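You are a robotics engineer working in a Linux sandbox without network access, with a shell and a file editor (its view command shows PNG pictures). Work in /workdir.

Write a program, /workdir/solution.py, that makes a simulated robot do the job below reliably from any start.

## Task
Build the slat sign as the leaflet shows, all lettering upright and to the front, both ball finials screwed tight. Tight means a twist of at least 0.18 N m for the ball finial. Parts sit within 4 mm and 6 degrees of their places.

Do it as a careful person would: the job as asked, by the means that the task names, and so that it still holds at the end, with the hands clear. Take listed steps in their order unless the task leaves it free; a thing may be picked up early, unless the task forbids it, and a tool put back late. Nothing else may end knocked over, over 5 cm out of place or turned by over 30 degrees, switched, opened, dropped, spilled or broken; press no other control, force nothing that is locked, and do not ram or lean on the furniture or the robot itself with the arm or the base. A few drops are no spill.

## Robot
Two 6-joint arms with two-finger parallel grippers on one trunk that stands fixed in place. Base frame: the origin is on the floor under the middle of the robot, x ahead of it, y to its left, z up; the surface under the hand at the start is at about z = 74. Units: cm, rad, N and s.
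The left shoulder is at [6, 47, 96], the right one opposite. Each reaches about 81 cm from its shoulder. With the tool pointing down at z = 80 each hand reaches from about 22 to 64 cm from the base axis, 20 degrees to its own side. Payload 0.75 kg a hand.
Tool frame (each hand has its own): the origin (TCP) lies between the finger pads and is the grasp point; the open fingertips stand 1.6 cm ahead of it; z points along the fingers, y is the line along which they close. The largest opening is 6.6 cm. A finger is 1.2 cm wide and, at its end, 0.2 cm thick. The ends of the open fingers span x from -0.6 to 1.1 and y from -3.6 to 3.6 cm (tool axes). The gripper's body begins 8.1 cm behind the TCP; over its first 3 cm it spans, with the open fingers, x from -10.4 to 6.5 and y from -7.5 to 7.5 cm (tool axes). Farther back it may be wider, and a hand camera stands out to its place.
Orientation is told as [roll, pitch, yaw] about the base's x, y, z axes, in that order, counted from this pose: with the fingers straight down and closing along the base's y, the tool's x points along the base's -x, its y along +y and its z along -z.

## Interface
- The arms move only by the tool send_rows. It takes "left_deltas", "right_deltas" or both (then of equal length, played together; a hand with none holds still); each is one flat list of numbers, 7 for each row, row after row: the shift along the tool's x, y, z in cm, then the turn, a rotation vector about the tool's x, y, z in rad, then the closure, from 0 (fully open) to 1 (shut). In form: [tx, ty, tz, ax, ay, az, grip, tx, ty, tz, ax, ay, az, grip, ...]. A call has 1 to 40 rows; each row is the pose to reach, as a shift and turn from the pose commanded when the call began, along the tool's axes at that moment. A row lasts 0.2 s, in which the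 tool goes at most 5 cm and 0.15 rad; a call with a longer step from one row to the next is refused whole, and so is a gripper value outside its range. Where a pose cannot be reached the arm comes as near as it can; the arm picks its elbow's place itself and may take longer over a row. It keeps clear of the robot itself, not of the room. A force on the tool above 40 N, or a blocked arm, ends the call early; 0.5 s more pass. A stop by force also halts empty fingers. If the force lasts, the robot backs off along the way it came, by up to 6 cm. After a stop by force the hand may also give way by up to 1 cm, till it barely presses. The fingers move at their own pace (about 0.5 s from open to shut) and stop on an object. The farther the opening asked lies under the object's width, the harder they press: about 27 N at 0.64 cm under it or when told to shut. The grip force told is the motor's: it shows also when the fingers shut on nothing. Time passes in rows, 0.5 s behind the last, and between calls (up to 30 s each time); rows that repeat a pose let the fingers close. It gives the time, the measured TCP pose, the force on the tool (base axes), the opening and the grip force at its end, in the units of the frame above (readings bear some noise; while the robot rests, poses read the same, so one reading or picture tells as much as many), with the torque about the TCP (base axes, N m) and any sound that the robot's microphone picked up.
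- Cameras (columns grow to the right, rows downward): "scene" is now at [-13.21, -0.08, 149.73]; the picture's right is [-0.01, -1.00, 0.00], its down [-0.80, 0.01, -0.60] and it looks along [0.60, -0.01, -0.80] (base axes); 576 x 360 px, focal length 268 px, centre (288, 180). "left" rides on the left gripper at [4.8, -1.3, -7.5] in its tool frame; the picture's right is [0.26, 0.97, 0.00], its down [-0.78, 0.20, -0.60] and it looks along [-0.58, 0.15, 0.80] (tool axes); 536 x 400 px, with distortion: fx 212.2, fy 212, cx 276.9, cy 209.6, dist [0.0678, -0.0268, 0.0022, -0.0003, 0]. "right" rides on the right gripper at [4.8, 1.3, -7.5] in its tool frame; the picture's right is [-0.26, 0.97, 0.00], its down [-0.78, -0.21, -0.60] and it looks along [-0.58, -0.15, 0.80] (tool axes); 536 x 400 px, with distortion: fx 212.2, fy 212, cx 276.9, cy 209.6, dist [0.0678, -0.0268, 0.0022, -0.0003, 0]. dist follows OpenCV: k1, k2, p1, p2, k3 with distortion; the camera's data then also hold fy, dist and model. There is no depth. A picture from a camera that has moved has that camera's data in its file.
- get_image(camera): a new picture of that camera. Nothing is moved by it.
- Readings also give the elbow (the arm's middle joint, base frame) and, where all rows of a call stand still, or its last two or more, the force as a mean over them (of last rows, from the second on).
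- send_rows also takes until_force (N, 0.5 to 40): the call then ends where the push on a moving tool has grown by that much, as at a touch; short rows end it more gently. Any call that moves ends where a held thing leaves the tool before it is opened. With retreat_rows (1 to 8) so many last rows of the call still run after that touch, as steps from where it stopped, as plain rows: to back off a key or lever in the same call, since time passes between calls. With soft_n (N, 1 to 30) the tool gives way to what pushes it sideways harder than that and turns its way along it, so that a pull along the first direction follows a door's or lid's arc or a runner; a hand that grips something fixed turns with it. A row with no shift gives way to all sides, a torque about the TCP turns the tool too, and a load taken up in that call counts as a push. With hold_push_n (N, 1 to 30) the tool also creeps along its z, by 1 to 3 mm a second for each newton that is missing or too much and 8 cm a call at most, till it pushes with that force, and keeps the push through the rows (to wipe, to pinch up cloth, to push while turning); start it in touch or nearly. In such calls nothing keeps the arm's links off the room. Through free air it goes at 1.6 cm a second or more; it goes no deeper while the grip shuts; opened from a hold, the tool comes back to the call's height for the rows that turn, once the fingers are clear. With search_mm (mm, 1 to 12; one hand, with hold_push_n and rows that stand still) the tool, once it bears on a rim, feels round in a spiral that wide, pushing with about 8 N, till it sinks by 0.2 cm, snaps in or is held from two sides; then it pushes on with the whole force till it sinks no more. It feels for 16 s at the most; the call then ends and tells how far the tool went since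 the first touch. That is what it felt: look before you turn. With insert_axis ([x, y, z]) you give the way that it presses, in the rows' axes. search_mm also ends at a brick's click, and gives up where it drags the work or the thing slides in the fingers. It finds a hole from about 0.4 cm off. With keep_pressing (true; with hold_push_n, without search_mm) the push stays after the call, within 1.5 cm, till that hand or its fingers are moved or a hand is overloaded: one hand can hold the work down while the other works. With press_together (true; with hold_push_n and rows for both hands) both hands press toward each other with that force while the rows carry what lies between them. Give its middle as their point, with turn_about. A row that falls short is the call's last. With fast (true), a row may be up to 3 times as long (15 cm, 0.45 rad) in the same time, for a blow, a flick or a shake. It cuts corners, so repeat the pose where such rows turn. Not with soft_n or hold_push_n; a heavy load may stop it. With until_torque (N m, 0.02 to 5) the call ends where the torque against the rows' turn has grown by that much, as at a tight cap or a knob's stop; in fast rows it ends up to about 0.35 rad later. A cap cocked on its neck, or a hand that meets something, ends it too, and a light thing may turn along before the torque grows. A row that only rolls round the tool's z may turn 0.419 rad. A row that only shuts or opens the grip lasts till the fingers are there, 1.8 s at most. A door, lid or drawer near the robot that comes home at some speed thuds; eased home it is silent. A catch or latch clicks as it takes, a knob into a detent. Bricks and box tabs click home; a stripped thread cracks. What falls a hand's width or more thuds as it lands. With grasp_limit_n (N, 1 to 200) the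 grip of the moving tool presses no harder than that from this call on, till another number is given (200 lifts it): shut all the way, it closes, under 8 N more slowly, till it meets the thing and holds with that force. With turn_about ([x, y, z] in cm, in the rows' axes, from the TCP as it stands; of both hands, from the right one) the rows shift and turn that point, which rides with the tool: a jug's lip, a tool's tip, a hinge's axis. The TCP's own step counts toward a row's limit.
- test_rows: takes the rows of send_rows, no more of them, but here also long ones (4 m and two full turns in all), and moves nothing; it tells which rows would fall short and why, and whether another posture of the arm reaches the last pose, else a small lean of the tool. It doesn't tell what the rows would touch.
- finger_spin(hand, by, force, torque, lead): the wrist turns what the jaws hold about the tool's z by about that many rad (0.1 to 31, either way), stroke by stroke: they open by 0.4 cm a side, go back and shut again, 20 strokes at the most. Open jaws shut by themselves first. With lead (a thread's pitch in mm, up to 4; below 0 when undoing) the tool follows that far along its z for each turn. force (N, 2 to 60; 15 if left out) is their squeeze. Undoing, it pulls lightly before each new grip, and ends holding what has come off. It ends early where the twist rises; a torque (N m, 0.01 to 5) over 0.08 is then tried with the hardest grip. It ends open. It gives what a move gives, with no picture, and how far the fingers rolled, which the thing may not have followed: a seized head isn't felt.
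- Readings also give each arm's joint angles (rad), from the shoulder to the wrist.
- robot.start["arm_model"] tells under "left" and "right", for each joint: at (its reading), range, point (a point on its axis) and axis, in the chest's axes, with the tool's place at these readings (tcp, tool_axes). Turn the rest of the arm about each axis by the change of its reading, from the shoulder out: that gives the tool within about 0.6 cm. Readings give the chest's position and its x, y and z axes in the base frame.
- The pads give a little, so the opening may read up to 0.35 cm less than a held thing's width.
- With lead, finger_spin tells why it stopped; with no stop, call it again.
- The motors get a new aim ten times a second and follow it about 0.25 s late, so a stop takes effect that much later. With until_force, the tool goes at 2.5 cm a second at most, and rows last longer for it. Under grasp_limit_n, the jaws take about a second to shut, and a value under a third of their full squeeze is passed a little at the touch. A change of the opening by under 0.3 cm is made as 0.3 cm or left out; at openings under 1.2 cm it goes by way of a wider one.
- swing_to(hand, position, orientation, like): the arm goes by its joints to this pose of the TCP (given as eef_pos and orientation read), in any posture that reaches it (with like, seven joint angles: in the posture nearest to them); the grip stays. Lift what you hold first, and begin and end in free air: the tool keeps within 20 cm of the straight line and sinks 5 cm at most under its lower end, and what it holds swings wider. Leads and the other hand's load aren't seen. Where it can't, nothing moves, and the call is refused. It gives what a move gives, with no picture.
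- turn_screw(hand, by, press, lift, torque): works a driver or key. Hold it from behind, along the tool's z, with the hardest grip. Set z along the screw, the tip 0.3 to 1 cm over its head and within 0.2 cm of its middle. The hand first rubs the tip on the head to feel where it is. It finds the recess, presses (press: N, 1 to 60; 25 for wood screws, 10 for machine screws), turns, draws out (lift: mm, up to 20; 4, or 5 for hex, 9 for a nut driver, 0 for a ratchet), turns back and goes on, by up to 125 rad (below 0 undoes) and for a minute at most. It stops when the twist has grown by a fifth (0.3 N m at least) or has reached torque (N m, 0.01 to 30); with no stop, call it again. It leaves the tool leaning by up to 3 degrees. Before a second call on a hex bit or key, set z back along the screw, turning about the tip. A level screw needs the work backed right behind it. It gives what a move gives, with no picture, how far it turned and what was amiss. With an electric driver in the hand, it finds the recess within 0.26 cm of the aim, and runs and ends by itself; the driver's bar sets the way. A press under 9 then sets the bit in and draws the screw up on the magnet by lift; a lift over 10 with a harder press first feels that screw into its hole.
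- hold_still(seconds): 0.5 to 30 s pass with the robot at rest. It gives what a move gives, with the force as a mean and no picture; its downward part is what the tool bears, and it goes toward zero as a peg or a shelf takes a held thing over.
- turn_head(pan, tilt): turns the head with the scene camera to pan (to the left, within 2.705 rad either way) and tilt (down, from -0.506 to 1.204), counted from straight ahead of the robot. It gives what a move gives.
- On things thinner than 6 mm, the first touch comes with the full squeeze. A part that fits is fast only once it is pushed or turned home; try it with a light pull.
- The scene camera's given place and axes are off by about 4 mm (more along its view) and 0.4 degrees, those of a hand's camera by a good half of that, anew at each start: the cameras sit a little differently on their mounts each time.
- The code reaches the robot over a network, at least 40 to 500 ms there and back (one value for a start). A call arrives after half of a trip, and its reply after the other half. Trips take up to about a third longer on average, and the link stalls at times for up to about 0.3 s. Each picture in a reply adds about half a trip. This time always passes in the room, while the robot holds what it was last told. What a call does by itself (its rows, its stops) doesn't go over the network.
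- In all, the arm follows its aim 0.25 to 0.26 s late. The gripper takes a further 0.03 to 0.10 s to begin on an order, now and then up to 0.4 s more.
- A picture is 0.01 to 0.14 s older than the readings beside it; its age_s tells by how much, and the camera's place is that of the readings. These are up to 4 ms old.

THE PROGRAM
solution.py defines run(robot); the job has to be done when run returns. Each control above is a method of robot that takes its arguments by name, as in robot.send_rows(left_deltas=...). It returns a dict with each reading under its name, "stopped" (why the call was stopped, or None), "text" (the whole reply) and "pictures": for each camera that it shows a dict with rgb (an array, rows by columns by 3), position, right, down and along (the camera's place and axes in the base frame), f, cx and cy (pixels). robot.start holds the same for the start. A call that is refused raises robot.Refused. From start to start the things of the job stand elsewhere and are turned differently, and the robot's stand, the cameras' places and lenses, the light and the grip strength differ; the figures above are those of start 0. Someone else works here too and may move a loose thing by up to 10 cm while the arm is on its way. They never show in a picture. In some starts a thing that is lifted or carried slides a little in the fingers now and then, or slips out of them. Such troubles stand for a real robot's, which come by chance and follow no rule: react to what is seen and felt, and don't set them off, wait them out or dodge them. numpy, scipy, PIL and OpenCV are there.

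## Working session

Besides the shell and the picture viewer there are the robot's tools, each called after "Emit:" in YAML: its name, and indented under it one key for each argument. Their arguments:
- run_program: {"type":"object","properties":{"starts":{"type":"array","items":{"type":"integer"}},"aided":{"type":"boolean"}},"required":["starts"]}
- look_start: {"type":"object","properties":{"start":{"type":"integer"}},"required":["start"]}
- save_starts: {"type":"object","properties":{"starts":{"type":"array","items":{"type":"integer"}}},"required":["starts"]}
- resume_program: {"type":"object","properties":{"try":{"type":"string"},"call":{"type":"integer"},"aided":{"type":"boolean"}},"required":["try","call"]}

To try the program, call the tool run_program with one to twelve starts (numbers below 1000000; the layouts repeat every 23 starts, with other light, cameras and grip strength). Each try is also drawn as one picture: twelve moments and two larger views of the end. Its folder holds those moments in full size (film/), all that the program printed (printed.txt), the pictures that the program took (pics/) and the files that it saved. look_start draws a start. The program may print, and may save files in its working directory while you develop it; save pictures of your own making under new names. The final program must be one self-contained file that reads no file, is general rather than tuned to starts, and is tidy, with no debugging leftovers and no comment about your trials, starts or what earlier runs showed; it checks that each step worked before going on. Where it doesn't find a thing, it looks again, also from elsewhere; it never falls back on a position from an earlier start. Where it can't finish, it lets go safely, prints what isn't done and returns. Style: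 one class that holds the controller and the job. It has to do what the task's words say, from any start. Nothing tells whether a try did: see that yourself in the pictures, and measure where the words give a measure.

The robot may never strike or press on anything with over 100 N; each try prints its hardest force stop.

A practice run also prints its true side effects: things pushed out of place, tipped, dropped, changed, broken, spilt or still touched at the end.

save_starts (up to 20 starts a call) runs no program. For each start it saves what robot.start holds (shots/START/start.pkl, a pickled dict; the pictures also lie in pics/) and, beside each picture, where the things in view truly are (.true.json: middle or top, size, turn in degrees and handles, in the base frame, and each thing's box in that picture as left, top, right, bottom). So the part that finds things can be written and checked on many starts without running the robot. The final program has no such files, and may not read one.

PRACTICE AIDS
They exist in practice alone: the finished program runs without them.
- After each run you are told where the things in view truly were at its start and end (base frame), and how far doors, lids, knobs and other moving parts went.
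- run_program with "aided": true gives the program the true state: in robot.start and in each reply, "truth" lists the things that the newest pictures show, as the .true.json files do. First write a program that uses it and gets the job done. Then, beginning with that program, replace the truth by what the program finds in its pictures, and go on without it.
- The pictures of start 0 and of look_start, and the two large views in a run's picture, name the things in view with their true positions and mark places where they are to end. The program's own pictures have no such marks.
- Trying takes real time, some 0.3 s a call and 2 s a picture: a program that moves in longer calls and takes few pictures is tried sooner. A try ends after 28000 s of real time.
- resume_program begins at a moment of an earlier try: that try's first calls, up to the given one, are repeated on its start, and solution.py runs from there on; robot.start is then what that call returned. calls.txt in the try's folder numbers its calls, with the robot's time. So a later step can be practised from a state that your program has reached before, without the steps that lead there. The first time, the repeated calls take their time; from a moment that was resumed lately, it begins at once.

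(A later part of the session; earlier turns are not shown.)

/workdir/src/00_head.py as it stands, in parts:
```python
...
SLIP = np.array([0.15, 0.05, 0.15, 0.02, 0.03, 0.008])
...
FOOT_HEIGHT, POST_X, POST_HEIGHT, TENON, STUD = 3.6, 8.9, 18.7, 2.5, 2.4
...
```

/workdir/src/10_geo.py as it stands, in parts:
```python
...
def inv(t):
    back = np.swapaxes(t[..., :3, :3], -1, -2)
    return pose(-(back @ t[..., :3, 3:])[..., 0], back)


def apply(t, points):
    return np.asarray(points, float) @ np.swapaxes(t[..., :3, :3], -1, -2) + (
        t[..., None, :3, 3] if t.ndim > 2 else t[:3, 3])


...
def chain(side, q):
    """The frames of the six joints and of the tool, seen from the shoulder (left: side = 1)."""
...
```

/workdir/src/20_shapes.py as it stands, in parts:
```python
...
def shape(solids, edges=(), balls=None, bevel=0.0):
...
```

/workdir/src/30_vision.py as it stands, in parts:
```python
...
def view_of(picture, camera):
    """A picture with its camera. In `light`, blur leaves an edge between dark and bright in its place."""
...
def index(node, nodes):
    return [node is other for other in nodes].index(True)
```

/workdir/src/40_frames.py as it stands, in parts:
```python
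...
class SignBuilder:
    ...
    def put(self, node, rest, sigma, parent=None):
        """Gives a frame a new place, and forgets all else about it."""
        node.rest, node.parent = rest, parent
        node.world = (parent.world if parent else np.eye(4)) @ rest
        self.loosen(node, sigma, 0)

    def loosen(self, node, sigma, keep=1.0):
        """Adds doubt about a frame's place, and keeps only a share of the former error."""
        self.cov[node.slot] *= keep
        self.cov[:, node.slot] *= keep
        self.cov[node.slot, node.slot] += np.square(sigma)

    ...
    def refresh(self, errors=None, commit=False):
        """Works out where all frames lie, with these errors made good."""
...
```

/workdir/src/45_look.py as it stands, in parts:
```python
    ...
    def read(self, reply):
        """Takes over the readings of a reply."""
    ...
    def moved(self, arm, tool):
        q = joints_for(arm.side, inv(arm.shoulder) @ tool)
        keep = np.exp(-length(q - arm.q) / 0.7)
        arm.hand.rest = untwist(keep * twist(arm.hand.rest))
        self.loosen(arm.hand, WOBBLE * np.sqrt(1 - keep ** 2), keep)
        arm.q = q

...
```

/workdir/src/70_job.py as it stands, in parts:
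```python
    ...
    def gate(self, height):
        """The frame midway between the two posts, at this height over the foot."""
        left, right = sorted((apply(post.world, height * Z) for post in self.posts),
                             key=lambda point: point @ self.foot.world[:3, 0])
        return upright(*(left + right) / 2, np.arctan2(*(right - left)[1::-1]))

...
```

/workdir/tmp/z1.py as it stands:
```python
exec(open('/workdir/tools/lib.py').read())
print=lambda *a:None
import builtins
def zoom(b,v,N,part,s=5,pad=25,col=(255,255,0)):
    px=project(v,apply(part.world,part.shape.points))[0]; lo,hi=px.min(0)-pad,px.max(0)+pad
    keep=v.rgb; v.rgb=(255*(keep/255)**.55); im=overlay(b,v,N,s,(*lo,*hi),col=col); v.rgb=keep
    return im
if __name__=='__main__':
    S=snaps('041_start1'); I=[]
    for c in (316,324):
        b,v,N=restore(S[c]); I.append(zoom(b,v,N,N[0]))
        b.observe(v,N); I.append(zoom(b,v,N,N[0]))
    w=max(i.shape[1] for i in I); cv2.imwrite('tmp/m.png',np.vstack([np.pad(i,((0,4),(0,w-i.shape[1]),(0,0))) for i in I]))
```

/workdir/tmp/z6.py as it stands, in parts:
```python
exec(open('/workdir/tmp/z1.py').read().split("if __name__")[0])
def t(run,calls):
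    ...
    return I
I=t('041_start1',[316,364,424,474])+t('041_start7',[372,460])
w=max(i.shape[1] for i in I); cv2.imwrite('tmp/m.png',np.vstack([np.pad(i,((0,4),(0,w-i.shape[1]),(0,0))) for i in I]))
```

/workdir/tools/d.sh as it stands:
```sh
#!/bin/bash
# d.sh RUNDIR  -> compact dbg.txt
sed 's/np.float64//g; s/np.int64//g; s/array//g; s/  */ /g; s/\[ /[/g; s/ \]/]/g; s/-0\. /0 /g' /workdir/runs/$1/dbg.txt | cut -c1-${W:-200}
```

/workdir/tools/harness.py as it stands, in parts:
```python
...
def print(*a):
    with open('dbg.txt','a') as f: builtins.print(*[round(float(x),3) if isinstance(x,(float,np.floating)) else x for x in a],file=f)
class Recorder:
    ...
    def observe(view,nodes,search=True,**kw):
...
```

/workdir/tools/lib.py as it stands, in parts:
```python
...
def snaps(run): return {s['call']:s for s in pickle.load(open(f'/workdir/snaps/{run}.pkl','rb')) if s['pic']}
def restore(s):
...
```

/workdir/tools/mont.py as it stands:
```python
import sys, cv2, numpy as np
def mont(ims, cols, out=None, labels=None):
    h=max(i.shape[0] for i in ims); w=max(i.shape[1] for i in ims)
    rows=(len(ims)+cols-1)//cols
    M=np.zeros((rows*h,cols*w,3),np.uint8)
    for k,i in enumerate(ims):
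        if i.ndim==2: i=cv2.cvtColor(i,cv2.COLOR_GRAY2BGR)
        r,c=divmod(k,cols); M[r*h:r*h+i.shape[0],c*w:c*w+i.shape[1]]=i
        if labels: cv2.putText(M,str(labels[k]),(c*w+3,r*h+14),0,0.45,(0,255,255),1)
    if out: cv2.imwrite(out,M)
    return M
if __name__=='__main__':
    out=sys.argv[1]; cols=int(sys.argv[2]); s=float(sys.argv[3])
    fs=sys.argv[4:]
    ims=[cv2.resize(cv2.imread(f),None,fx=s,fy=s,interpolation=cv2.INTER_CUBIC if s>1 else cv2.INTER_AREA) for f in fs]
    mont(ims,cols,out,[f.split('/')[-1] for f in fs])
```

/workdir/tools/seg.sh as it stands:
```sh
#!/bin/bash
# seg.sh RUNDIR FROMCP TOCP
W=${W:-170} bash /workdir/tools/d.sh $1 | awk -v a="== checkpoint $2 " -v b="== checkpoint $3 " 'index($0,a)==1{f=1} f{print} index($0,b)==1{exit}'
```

```bash
cd /workdir
cat > tmp/pa.py <<'E'
import re,glob,numpy as np
np.set_printoptions(precision=2,suppress=True,linewidth=200)
R=[]
for f in sorted(glob.glob('runs/04[01]_start*/dbg.txt')):
    kind=None; P=[]
    for l in open(f):
        if l.startswith('plan'): kind='spacer' if 'spacer' in l else 'slat' if 'slat' in l else None
        if not kind: continue
        if l.strip().startswith('path'):
            a=[float(x) for x in l.split('[')[1].split(']')[0].split()]; F=eval('['+l.split('[')[2]); P.append(a+F)
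        if l.startswith('in '):
            d=sorted(float(x) for x in l.split('[')[1].split(']')[0].split()); R.append([f[5:-8],kind,P[-1],d,None]); P=[]
        if l.startswith('down'): R[-1][4]=np.abs(eval(l[l.index('[['):])).max()
        if 'slipped' in l and R: R[-1][4]=9
for kind in('slat','spacer'):
    print(kind)
    for lo,hi in((-9,-.6),(-.6,-.45),(-.45,-.35),(-.35,-.25),(-.25,-.15),(-.15,9)):
        S=[r for r in R if r[1]==kind and lo<=r[2][2]<hi]
        print(lo,hi,len(S),'retry',sum(r[4] is None for r in S),'bad',sum(r[4] is not None and r[4]>.55 for r in S),'Fz',np.percentile([r[2][5] for r in S] or [0],[10,50,90]),'tilt',np.percentile([r[3][1]-r[3][0] for r in S] or [0],[10,50,90]))
E
python tmp/pa.py
```

```text
slat
-9 -0.6 4 retry 4 bad 0 Fz [ 5.37 13.35 20.42] tilt [2.03 2.1  3.66]
-0.6 -0.45 2 retry 1 bad 0 Fz [0.78 1.1  1.42] tilt [1.03 1.12 1.22]
-0.45 -0.35 4 retry 2 bad 0 Fz [1.35 2.55 4.87] tilt [1.07 1.29 1.55]
-0.35 -0.25 10 retry 0 bad 0 Fz [0.55 1.65 1.86] tilt [0.84 1.21 1.39]
-0.25 -0.15 20 retry 2 bad 0 Fz [0.88 1.4  1.99] tilt [1.   1.21 1.43]
-0.15 9 52 retry 12 bad 2 Fz [0.7  1.4  2.09] tilt [0.88 1.11 1.44]
spacer
-9 -0.6 10 retry 6 bad 3 Fz [ 9.32 10.35 14.18] tilt [0.12 0.45 1.74]
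-0.6 -0.45 4 retry 1 bad 2 Fz [4.09 5.85 7.75] tilt [0.6  1.02 1.65]
-0.45 -0.35 3 retry 0 bad 1 Fz [1.88 2.2  6.52] tilt [1.18 1.2  1.42]
-0.35 -0.25 9 retry 1 bad 3 Fz [1.36 3.   4.4 ] tilt [0.86 1.3  1.62]
-0.25 -0.15 12 retry 1 bad 2 Fz [1.31 1.6  2.9 ] tilt [0.96 1.29 1.65]
-0.15 9 67 retry 14 bad 5 Fz [0.96 1.8  2.64] tilt [1.02 1.29 1.68]
```

```bash
cd /workdir && cat > tmp/z7.py <<'E'
exec(open('/workdir/tmp/z1.py').read().split("if __name__")[0])
def chainrun(run,calls,slip=()):
    S=snaps(run); I=[]; b,v,N=restore(S[calls[0]])
    globals()['print']=lambda *a: builtins.print('      ',*a[:5])
    for c in calls:
        s=S[c]
        for a,(q,*_) in zip(b.arms,s['arms']): b.moved(a,a.shoulder@chain(a.side,q)[6])
        cam=b.nodes[s['cam']]; b.put(cam,np.eye(4),[0.008]*3+[0.0005]*3,cam.parent); p,=s['pic'].values()
        for post in b.posts: b.loosen(post,[0,0,0,.002,.002,0])
        if c in slip: b.loosen(N[0].parent,SLIP)
        b.refresh(); v=view_of({**p,'rgb':cv2.imdecode(p['rgb'],1)},cam)
        b.observe(v,N); builtins.print(run,c,apply(inv(b.gate(POST_HEIGHT))@N[0].world,[-8.4*X,8.4*X]).ravel(),b.shares)
    return zoom(b,v,N,N[0],4)
if __name__=='__main__':
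    I=[chainrun('041_start1',[316,321,324,329],[329]),chainrun('041_start1',[424,430,436,441],[441]),chainrun('041_start7',[372,378,382,387],[387]),chainrun('041_start7',[454,463,468,473],[473])]
    w=max(i.shape[1] for i in I); cv2.imwrite('tmp/m.png',np.vstack([np.pad(i,((0,4),(0,w-i.shape[1]),(0,0))) for i in I]))
E
W=130 tools/seg.sh 041_start7 6 7 | head -32 | grep -E "seen|path|in |down|plan|TROU"; python tmp/z7.py
```

```text
plan spacer right [3.8 0. 0.15 0. 2.67 0.] 4.741
# 450 seen 2 [[-0.23, -0.08, 17.26], [-0.27, -0.12, 18.42]] [2.44 1.06 1.29] (1, ([0.81, 0.63, 0.]), ([41, 46, 0]))
# 454 seen 3 [[0.09, 0.23, 16.95], [0.03, 0.19, 18.33]] [1.52 0.79 0.61] (19, ([0.69, 0.63, 0.69]), ([149, 57, 125]))
# 463 seen 3 [[-0.02, 0.02, 14.08], [-0.05, -0.14, 15.07]] [1.34 0.79 0.76] (3, ([0.73, 0.68, 0.75]), ([123, 61, 126]))
# 468 seen 3 [[0.04, -0.08, 14.0], [-0.01, 0.08, 15.27]] [1.25 0.79 0.73] (1, ([0.72, 0.67, 0.76]), ([135, 62, 126]))
 path [0.03 -0.09 -0.24] [0.4, 2.1, 1.3]
 path [0.05 -0.1 -0.03] [0.4, 0.9, 2.1]
 path [0.21 -0.11 -0.18] [3.7, 8.3, 0.2]
 path [0.19 -0.16 -0.2] [-0.3, 1.9, 3.0]
# 473 seen 3 [[0.01, -0.04, 9.14], [-0.06, 0.3, 10.68]] [2.06 1.01 1.39] (3, ([0.77, 0.66, 0.7]), ([72, 62, 42]))
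in 0 [2.16 0.62]
down [-4.9, -16.1, 25.6] [[1.01, -0.63, 2.34], [1.0, -0.74, 2.82]]
# 481 seen 2 [[0.01, -0.03, -0.0], [0.01, 0.05, -0.0]] [1.05 1.08 2.05] (5, ([0.38, 0.65, 0.76]), ([28, 116, 169]))
# 483 seen 2 [[0.07, -0.09, 0.0], [0.07, 0.08, 0.0]] [1.06 1.08 2.05] (9, ([0.31, 0.67, 0.66]), ([42, 31, 225]))
# 485 seen 1 [[0.09, -0.01, 0.0], [0.09, 0.11, 0.0]] [1.07 1.09 2.06] (5, ([0. , 0. , 0.82]), ([0, 0, 132]))
# 487 seen 1 [[0.09, 0.02, 0.0], [0.09, 0.12, 0.0]] [1.08 1.1 2.06] (1, ([0.29, 0.35, 0.81]), ([3, 8, 163]))
# 487 TROUBLE the spacer is not in its place
041_start1 316 [-8.4  -0.04  7.72  8.36 -0.32  6.63] (5, array([0.68, 0.78, 0.73]), array([190, 101, 137]))
041_start1 321 [-8.68 -0.72  4.28  8.1  -0.78  3.4 ] (1, array([0.75, 0.75, 0.74]), array([166, 101, 133]))
          suspect ['grasp'] [170 101 135] [0.69 0.76 0.73] [0.78 0.76 0.74]
041_start1 324 [-8.83 -0.94  4.96  7.95 -1.04  4.09] (1, array([0.7 , 0.76, 0.74]), array([169, 101, 135]))
041_start1 329 [-8.6  -0.93  0.01  8.2  -0.89 -0.02] (16, array([0.74, 0.72, 0.71]), array([111,  94,  82]))
041_start1 424 [ 8.32 -0.23  6.9  -8.42  0.07  8.25] (8, array([0.79, 0.71, 0.69]), array([187,  95, 132]))
041_start1 430 [ 8.05 -0.9   3.54 -8.73 -0.72  4.22] (1, array([0.74, 0.71, 0.68]), array([163,  93, 127]))
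041_start1 436 [ 8.11 -0.93  3.7  -8.65 -0.83  4.9 ] (1, array([0.8 , 0.7 , 0.71]), array([166,  93, 131]))
041_start1 441 [ 8.35 -0.72  0.07 -8.45 -0.72  0.04] (12, array([0.75, 0.72, 0.72]), array([106,  89,  95]))
041_start7 372 [-8.75  0.02  7.87  7.97  0.23  6.2 ] (7, array([0.74, 0.78, 0.78]), array([170, 103, 143]))
041_start7 378 [-9.12 -0.51  4.47  7.64 -0.37  3.23] (1, array([0.78, 0.77, 0.78]), array([133, 102, 142]))
041_start7 382 [-8.78 -0.86  4.82  7.98 -0.72  3.62] (1, array([0.81, 0.82, 0.77]), array([133, 102, 142]))
          suspect ['grasp'] [ 95  91 103] [0.58 0.3  0.73] [0.77 0.29 0.77]
          suspect ['hand', 'hand', 'foot'] [ 84  94 100] [0.75 0.3  0.79] [0.71 0.75 0.74]
041_start7 387 [-8.92 -0.64  0.14  7.88 -0.52  0.17] (4, array([0.69, 0.74, 0.77]), array([ 89,  88, 102]))
          suspect ['grasp'] [160  59 126] [0.74 0.67 0.66] [0.73 0.67 0.74]
041_start7 454 [ 8.38 -0.26  5.51 -8.36 -0.18  6.99] (17, array([0.69, 0.67, 0.73]), array([178,  60, 127]))
041_start7 463 [ 8.47 -0.06  2.68 -8.29  0.14  3.76] (2, array([0.73, 0.7 , 0.77]), array([141,  62, 127]))
041_start7 468 [ 8.42  0.06  2.65 -8.33 -0.05  3.99] (1, array([0.74, 0.69, 0.76]), array([147,  63, 126]))
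041_start7 473 [ 8.42  0.02 -2.29 -8.28 -0.26 -0.55] (4, array([0.71, 0.68, 0.68]), array([80, 62, 42]))
```

View /workdir/tmp/m.png

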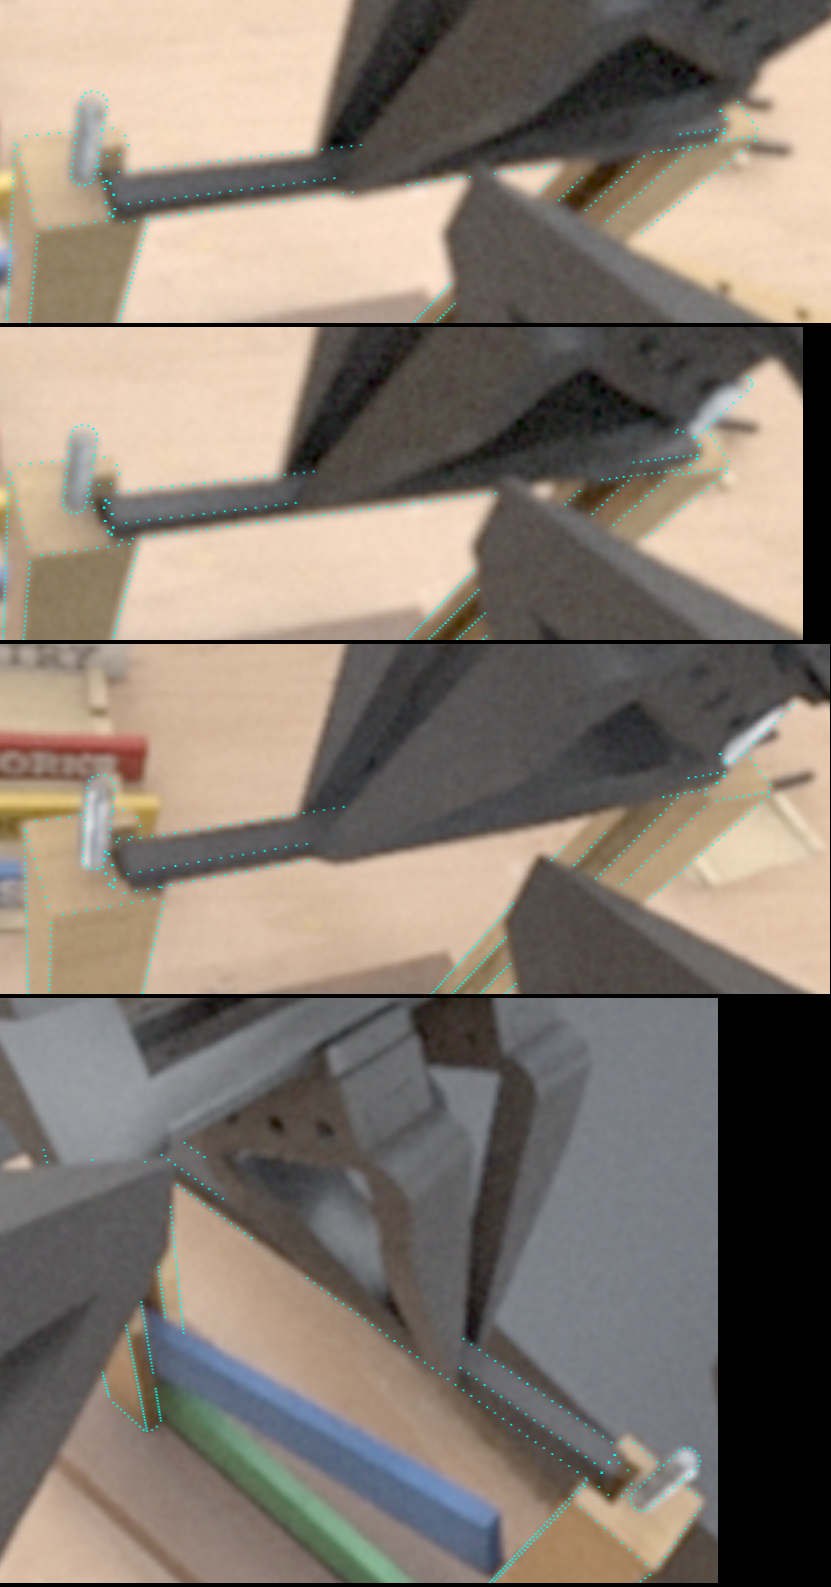

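```bash
cd /workdir
cat src/55_find.py src/60_haul.py; cat runs/041_start7/printed.txt | tail -3; W=200 tools/seg.sh 041_start16 16 fail | head -24
```

```text
    # ------------------------------------------------------------------------- finding things

    def free_arms(self):
        return [arm for arm in self.arms if not arm.held]

    def lookouts(self):
        """Yields views of the whole work: the head's, then a few from each free hand."""
        yield self.picture()
        for arm in self.free_arms():
            for x, y, z, heading, lean in LOOKOUTS:
                tool = shift(x, y * arm.side, z) @ leaning(heading * arm.side * DEG, lean * DEG)
                if self.travel(arm, self.posture(arm, tool)):
                    yield self.picture(arm)
            self.park(arm)

    def survey(self):
        """Finds the kit from the head, then learns each arm's errors from what its camera sees."""
        for arm in self.arms:
            self.observe(arm.view, arm.fingers)
        for arm in self.arms:
            self.anchor(arm, (24, 52 * arm.side, 107))
        self.read(self.robot.turn_head(pan=0, tilt=0.85))
        things = [self.spacer_rack, self.slat_rack, self.foot, self.post_rack, self.star_rack,
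                  self.leaflet, self.rail, *self.finials]
        for view in self.lookouts():
            if view.camera is self.scene or self.observe(view, self.parts):
                for thing in things:
                    if not thing.known:
                        self.find(view, thing)
                self.read_labels(view)
        missing = [thing.name for thing in things if not thing.known]
        require(not missing, f"the {', '.join(missing)} could not be found")
        require(len(self.slats[0].colour) == len(self.stars[0].colour) == 1, "the colours are not clear")
        self.surroundings.shape = surroundings_shape(self.slat_rack.world[1, 3] + 11)

    def read_labels(self, view):
        if self.foot.known:
            self.read_label(view)
        for rack, parts, colours in ((self.slat_rack, self.slats, SLATS),
                                     (self.star_rack, self.stars, STARS)):
            if rack.known and len(parts[0].colour) > 1:
                self.name_colours(view, parts, colours)

    def views_round(self, place):
        """Yields views of a place from the nearest free hand, twice, and from the head."""
        heading, lean, spin, distance = grid(np.arange(0, 360, 30) * DEG, [0, 0.25, 0.5, 0.75],
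                                             np.arange(4) * np.pi / 2, [22, 29])
        eyes = pose(place) @ leaning(heading, lean, spin) @ shift(z=-distance) @ turn(Y, 20 * DEG)
        arm = min(self.free_arms(), key=lambda arm: length(arm.base.world[:3, 3] - place))
        self.park(arm.other)
        postures = self.posture(arm, eyes @ pose(-arm.lens[:3, 3]))
        for _ in range(2):
            costs = 8 * lean + 0.1 * distance + 5 * self.random.random(len(lean))
            if any(self.travel(arm, postures[i])
                   for i in self.choose(arm, postures[:, None], costs, 2, 3, count=4)):
                self.grip(arm, OPEN)
                yield self.picture(arm)
        self.park(arm)
        yield self.picture()

    def kin(self, part):
        """The parts that stand on the same thing as this one."""
        return [other for other in self.parts if lineage(other)[-1] is lineage(part)[-1]]

    def shows(self, view, part, least=0.42):
        """Tells whether a view shows a part in its place, by its edges and its colour."""
        if not among(part, self.observe(view, self.kin(part), least=least)):
            return False
        points = [point for point, _, weight in part.probes if weight > 0]
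        tints = self.tints_at(view, part, points) if part.colour else None
        return tints is None or likeness(tints, part.colour[0]).mean() > 0.3

    def spot(self, part):
        """Looks for a part in its place, and round there; tells whether it was found."""
        for view in self.views_round(apply(part.world, part.shape.middle)):
            if part.parent and len(self.kin(part)) > 1 and not self.observe(view, self.kin(part)):
                self.find(view, lineage(part)[-1], 12)
            if self.shows(view, part, 0.6) or self.find(view, part, 12, part is not self.foot):
                return True
        return False

    def seek(self, part):
        """Makes sure where a part is. If it is not near its last place, it is sought all over."""
        finds = (self.find(view, part, None, part is not self.foot) for view in self.lookouts())
        require(self.spot(part) or any(found and self.spot(part) for found in finds),
                f"the {part.name} is lost")
        print('#', self.robot.n(), 'sought', part.name, twist(part.world), part.parent and part.parent.name) #D

    # ----------------------------------------------------------------------- hauling the foot

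    def chart(self):
        """Works out what it costs to haul the foot to a good site, from each place and by each hole."""
        counts = 35, 33, 49
        places = CHART_CORNER + CHART_CELL * np.stack(grid(*map(np.arange, counts)), 1)
        frames = upright(*places.T[:2], TABLE, places[:, 2])
        others = self.things(but=[self.table, self.foot, *self.left.body, *self.right.body])
        floor = np.stack(grid(np.arange(0, 90, 0.5), np.arange(-45, 45, 0.5), TABLE + 1.3), 1)
        free = np.minimum(gaps(floor, others), gaps(floor - Z, others)).reshape(180, 180)
        rim = np.stack(grid(np.linspace(-11.5, 11.5, 13), np.linspace(-4.25, 4.25, 5), 0), 1)
        rim = rim[(np.abs(rim[:, 0]) > 11) | (np.abs(rim[:, 1]) > 4)]
        room = map_coordinates(free, (2 * apply(frames, rim) + 90 * Y).T[:2], order=1, mode="nearest")
        crowding = 4 * np.maximum(2 - room.min(0).reshape(counts), 0) ** 2
        holes = apply(frames, np.outer([-1, 1], POST_X * X))
        spans = np.min([length((holes - arm.base.world[:3, 3])[..., :2]).T for arm in self.free_arms()], 0)
        tolls = 1 + crowding + 0.3 * np.maximum(spans - 64, 0).reshape(2, *counts) ** 2
        values = [np.minimum(unrest(places).reshape(counts) + crowding, 500)] * 2
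        for k in [0, 1] * 45:
            ends, risks = hauled(places[:, None], 2 * k - 1, HAULS[:12])
            onward = (charted(tolls[k] + values[k], ends) + risks).min(1).reshape(counts)
            values[k] = np.minimum(values[k], onward)
            values[1 - k] = np.minimum(values[1 - k], values[k] + tolls[k] + 4)
        return SimpleNamespace(crowding=crowding, tolls=tolls, values=values)

    def next_haul(self, chart, pinned, slack):
        """The hole to draw next and the places that the foot is to pass, or None if it may stay."""
        start = np.r_[self.foot.world[:2, 3], yaw_of(self.foot.world)][None]
        steps = np.stack(grid(HAULS[:-1], HAULS, HAULS))
        least, best = (unrest(start) + charted(chart.crowding, start))[0] - slack, None
        for k, hole in enumerate((-1, 1)):
            places, costs = [start], (hole != pinned) * (charted(chart.tolls[k], start) + 4)
            for step in steps:
                ends, risks = hauled(places[-1], hole, step)
                costs = costs + (charted(chart.tolls[k], ends) + risks - 0.3) * np.abs(step) / 3
                places.append(ends)
            costs += np.minimum(charted(chart.values[k], ends),
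                                unrest(ends) + charted(chart.crowding, ends))
            costs += 0.3 * np.abs(np.diff(steps, axis=0)).sum(0) / 3
            if costs.min() < least:
                x, y, yaw = np.array([at[costs.argmin()] for at in places[1:3]]).T
                least, best = costs.min(), (hole, upright(x, y, TABLE, yaw))
        return best

    def pin(self, arm, foot, hole, spin):
        """The tool's poses with its shut fingertips in a hole of the foot, from corner to corner."""
        tips = (foot @ shift(hole * POST_X, 0, FOOT_HEIGHT - 0.55))[..., :3, 3]
        out = (tips - arm.base.world[:3, 3]) * (1, 1, 0)
        lean = np.arcsin(np.clip((length(out) - 56) / 22, 0, 0.8))
        return (pose(tips, rot(np.cross(unit(out), Z) * lean[..., None]))
                @ leaning(yaw_of(foot) + spin, 0) @ pose(0.15 * X - TIP))

    def hook(self, hole, way):
        """Sets shut fingertips into a hole of the foot; returns the arm and its spin."""
        foot, spins, options = self.foot, (np.arange(4) + 0.5) * np.pi / 2, {}
        for arm in self.free_arms():
            tools = self.pin(arm, np.array([foot.world, *way]), hole, spins[:, None])
            paths = self.posture(arm, shift(z=1.2) @ tools)
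            costs = 8 * paths[:, -1, 1] + np.abs(paths[:, -1, 5])
            for i, cost in self.choose(arm, paths, costs, enough=0.3, width=0, ignore=[
                    foot, *arm.other.body]).items():
                options[cost] = arm, spins[i]
        require(options, "no hand reaches the foot")
        arm, spin = options[min(options)]
        self.come_near(arm, foot, lambda: self.pin(arm, foot.world, hole, spin), OPEN)
        self.grip(arm, 0)
        for x, y in (0, 0), (0.25, 0), (0.1, 0.25), (0.1, -0.25), (-0.25, 0), (0.45, 0):
            goal = self.pin(arm, foot.world, hole, spin) @ shift(x, y)
            self.settle(arm, arm.hand, shift(z=1) @ goal, [TIP], 0.08)
            self.slide(arm, -Z, free=False)
            self.press(arm, -PIN_PRESS * Z)
            if self.look(arm, [foot]) and self.is_hooked(arm, hole):
                print('hooked', x, y) #D
                return arm, spin
            self.unhook(arm)
        raise RuntimeError("the fingertips did not get into the foot")

    def is_hooked(self, arm, hole):
        tip = apply(inv(self.foot.world) @ arm.hand.world, TIP) - (hole * POST_X, 0, FOOT_HEIGHT)
        return length(tip[:2]) < 0.8 and tip[2] < -0.05

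    def unhook(self, arm):
        self.press(arm, 0 * Z)
        self.slide(arm, 3 * Z, pace=1)

    def haul_foot(self):
        """The foot is too wide to grip. It is drawn to the site by its holes, one at a time."""
        foot, chart, hooked, pinned, friction = self.foot, self.chart(), None, 0, 10.0
        for count in range(45):
            hole, way = self.next_haul(chart, pinned if hooked else 0, 2 + 0.3 * count) or (0, None)
            if hooked:
                arm, spin = hooked
                path = hole == pinned and self.posture(arm, self.pin(arm, way, hole, spin))
                if hole != pinned or not self.choose(arm, path[None], 0, ignore=[foot]):
                    hooked = self.unhook(arm)
            if not hole:
                return
            if not hooked:
                hooked, pinned = self.hook(hole, way), hole
                continue
            start, goal = apply(np.array([foot.world, way[-1]]), [hole * POST_X * X])[:, 0]
            self.follow(arm, path, 0.7, friction * unit(goal - start) - PIN_PRESS * Z)
            step = (apply(arm.hand.world, TIP) - start) * (1, 1, 0)
            friction = np.clip(friction + 3 * (goal - start - step) @ unit(goal - start), 3, 20)
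            place = np.r_[foot.world[:2, 3], yaw_of(foot.world)]
            for _ in range(4):
                place, _ = hauled(place, hole, (step[0] + 1j * step[1]) / 4)
            self.lay(foot, upright(*place[:2], TABLE, place[2]), 0.7)
            print('haul', hole, arm.name, goal - start, step, friction, xyt(foot.world)) #D
            if not (self.look(arm, [foot]) and self.is_hooked(arm, hole)):
                hooked = self.unhook(arm)
                self.seek(foot)
            print('   ', xyt(foot.world), apply(inv(self.foot.world) @ arm.hand.world, TIP), self.reply[arm.name + '_ft_force']) #D
        raise RuntimeError("the foot did not get to the site")
built 12
== checkpoint 16 call 1519 cpu 265
plan white star right [0. 0. 1.3 0. 3.14 0.] 0.148
# 1523 NOT SEEN white star 11 (3, ([0. , 0.22]), ([0, 12]))
# 1523 TROUBLE the white star is not where it was
== checkpoint trouble1523 call 1523 cpu 266
 option 1.0 0.627 True [64.35 -42.09 76.07 0.2 0.22 1.55]
 option 1.0 0.225 True [65.55 -41.73 75.78 0.03 0.02 0.77]
 option 1.0 0.562 True [64.35 -42.15 76.09 -0.24 0.18 -1.6]
 option 0.932 0.195 True [65.06 -41.61 75.19 -0.3 -2.07 2.06]
 option 0.876 0.208 True [69.57 -29.85 75.3 -1.58 0.28 -0.24]
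 option 0.854 0.267 True [71.26 -33.34 75.5 -0.39 2.04 -2.03]
# 1529 sought white star [64.33 -42.09 76.02 0.21 0.24 1.54] None
plan white star right [0. 0. 1.3 0. 3.11 -0.41] 19.147
# 1532 near white star 11 (1, ([0.66]), ([62]))
# 1534 near white star 4.5 (1, ([0.65]), ([56]))
take white star right short [-0.36 -0.07 -0.64] width 0.0 26.0
# 1538 TROUBLE the fingers missed the white star
== checkpoint trouble1538 call 1538 cpu 267
 option 1.0 0.22 False [69.49 -41.52 75.1 0. 0. 2.32]
 option 1.0 0.291 True [70.63 -33.98 75.86 0.04 0.01 2.4]
 option 1.0 0.167 True [72.14 -34.4 75.8 0.11 0.08 0.73]
 option 0.885 0.303 False [71.31 -40.97 74.4 -1.16 -1.28 1.28]
 option 0.783 0.295 True [72.28 -35.34 75.16 -1.59 -0.32 0.13]
 option 0.775 0.093 True [72.18 -31.29 75.33 -0.26 -2.03 2.11]
```

```bash
cd /workdir && W=200 tools/seg.sh 041_start16 15 16 | head -9; ls runs/041_start16/v14[3-5]* runs/041_start16/v152*; python tools/mont.py tmp/m.png 2 0.6 runs/041_start16/v143[3-9]* runs/041_start16/v1523* runs/041_start16/v1532*
```

```text
== checkpoint 15 call 1430 cpu 254
plan red star right [0. 0. 1.3 0.01 -2.88 -0.08] 2.619
# 1434 near red star 11 (6, ([0.66, 0.64, 0.79]), ([5, 10, 9]))
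# 1436 near red star 4.5 (0, ([0.67, 0.73, 0.74]), ([7, 13, 14]))
take red star right short [-0.35 0 -0.44] width 0.67 32.8
# 1447 held 0.67 [-0.01 0.01 1.54 0 0.01 0.] (3, ([0.77]), ([20]))
# 1449 seen 1 [[-0.42, -0.21, 4.96]] [2.12 2.1 1.68] (0, ([0.73, 0.29]), ([19, 5]))
vantage [0.93 1.48] [1, 260, 40, 180, 18]
# 1452 seen 2 [[-0.24, -0.27, 5.13]] [0.96 0.42 0.95] (2, ([0.65, 0.63]), ([50, 83]))
runs/041_start16/v1434.jpg
runs/041_start16/v1436.jpg
runs/041_start16/v1447.jpg
runs/041_start16/v1449.jpg
runs/041_start16/v1452.jpg
runs/041_start16/v1459.jpg
runs/041_start16/v1523.jpg
runs/041_start16/v1529.jpg
```

```bash
cd /workdir && wc -l src/* && ls
```

```text
    72 src/00_head.py
   137 src/10_geo.py
   200 src/20_shapes.py
    64 src/25_holds.py
   242 src/30_vision.py
   198 src/40_frames.py
   265 src/45_look.py
   228 src/50_move.py
    88 src/55_find.py
   163 src/57_handle.py
   115 src/60_haul.py
   338 src/70_job.py
  2110 total
old
pics
runs
shots
snaps
solution.py
src
start0
tmp
tools
```

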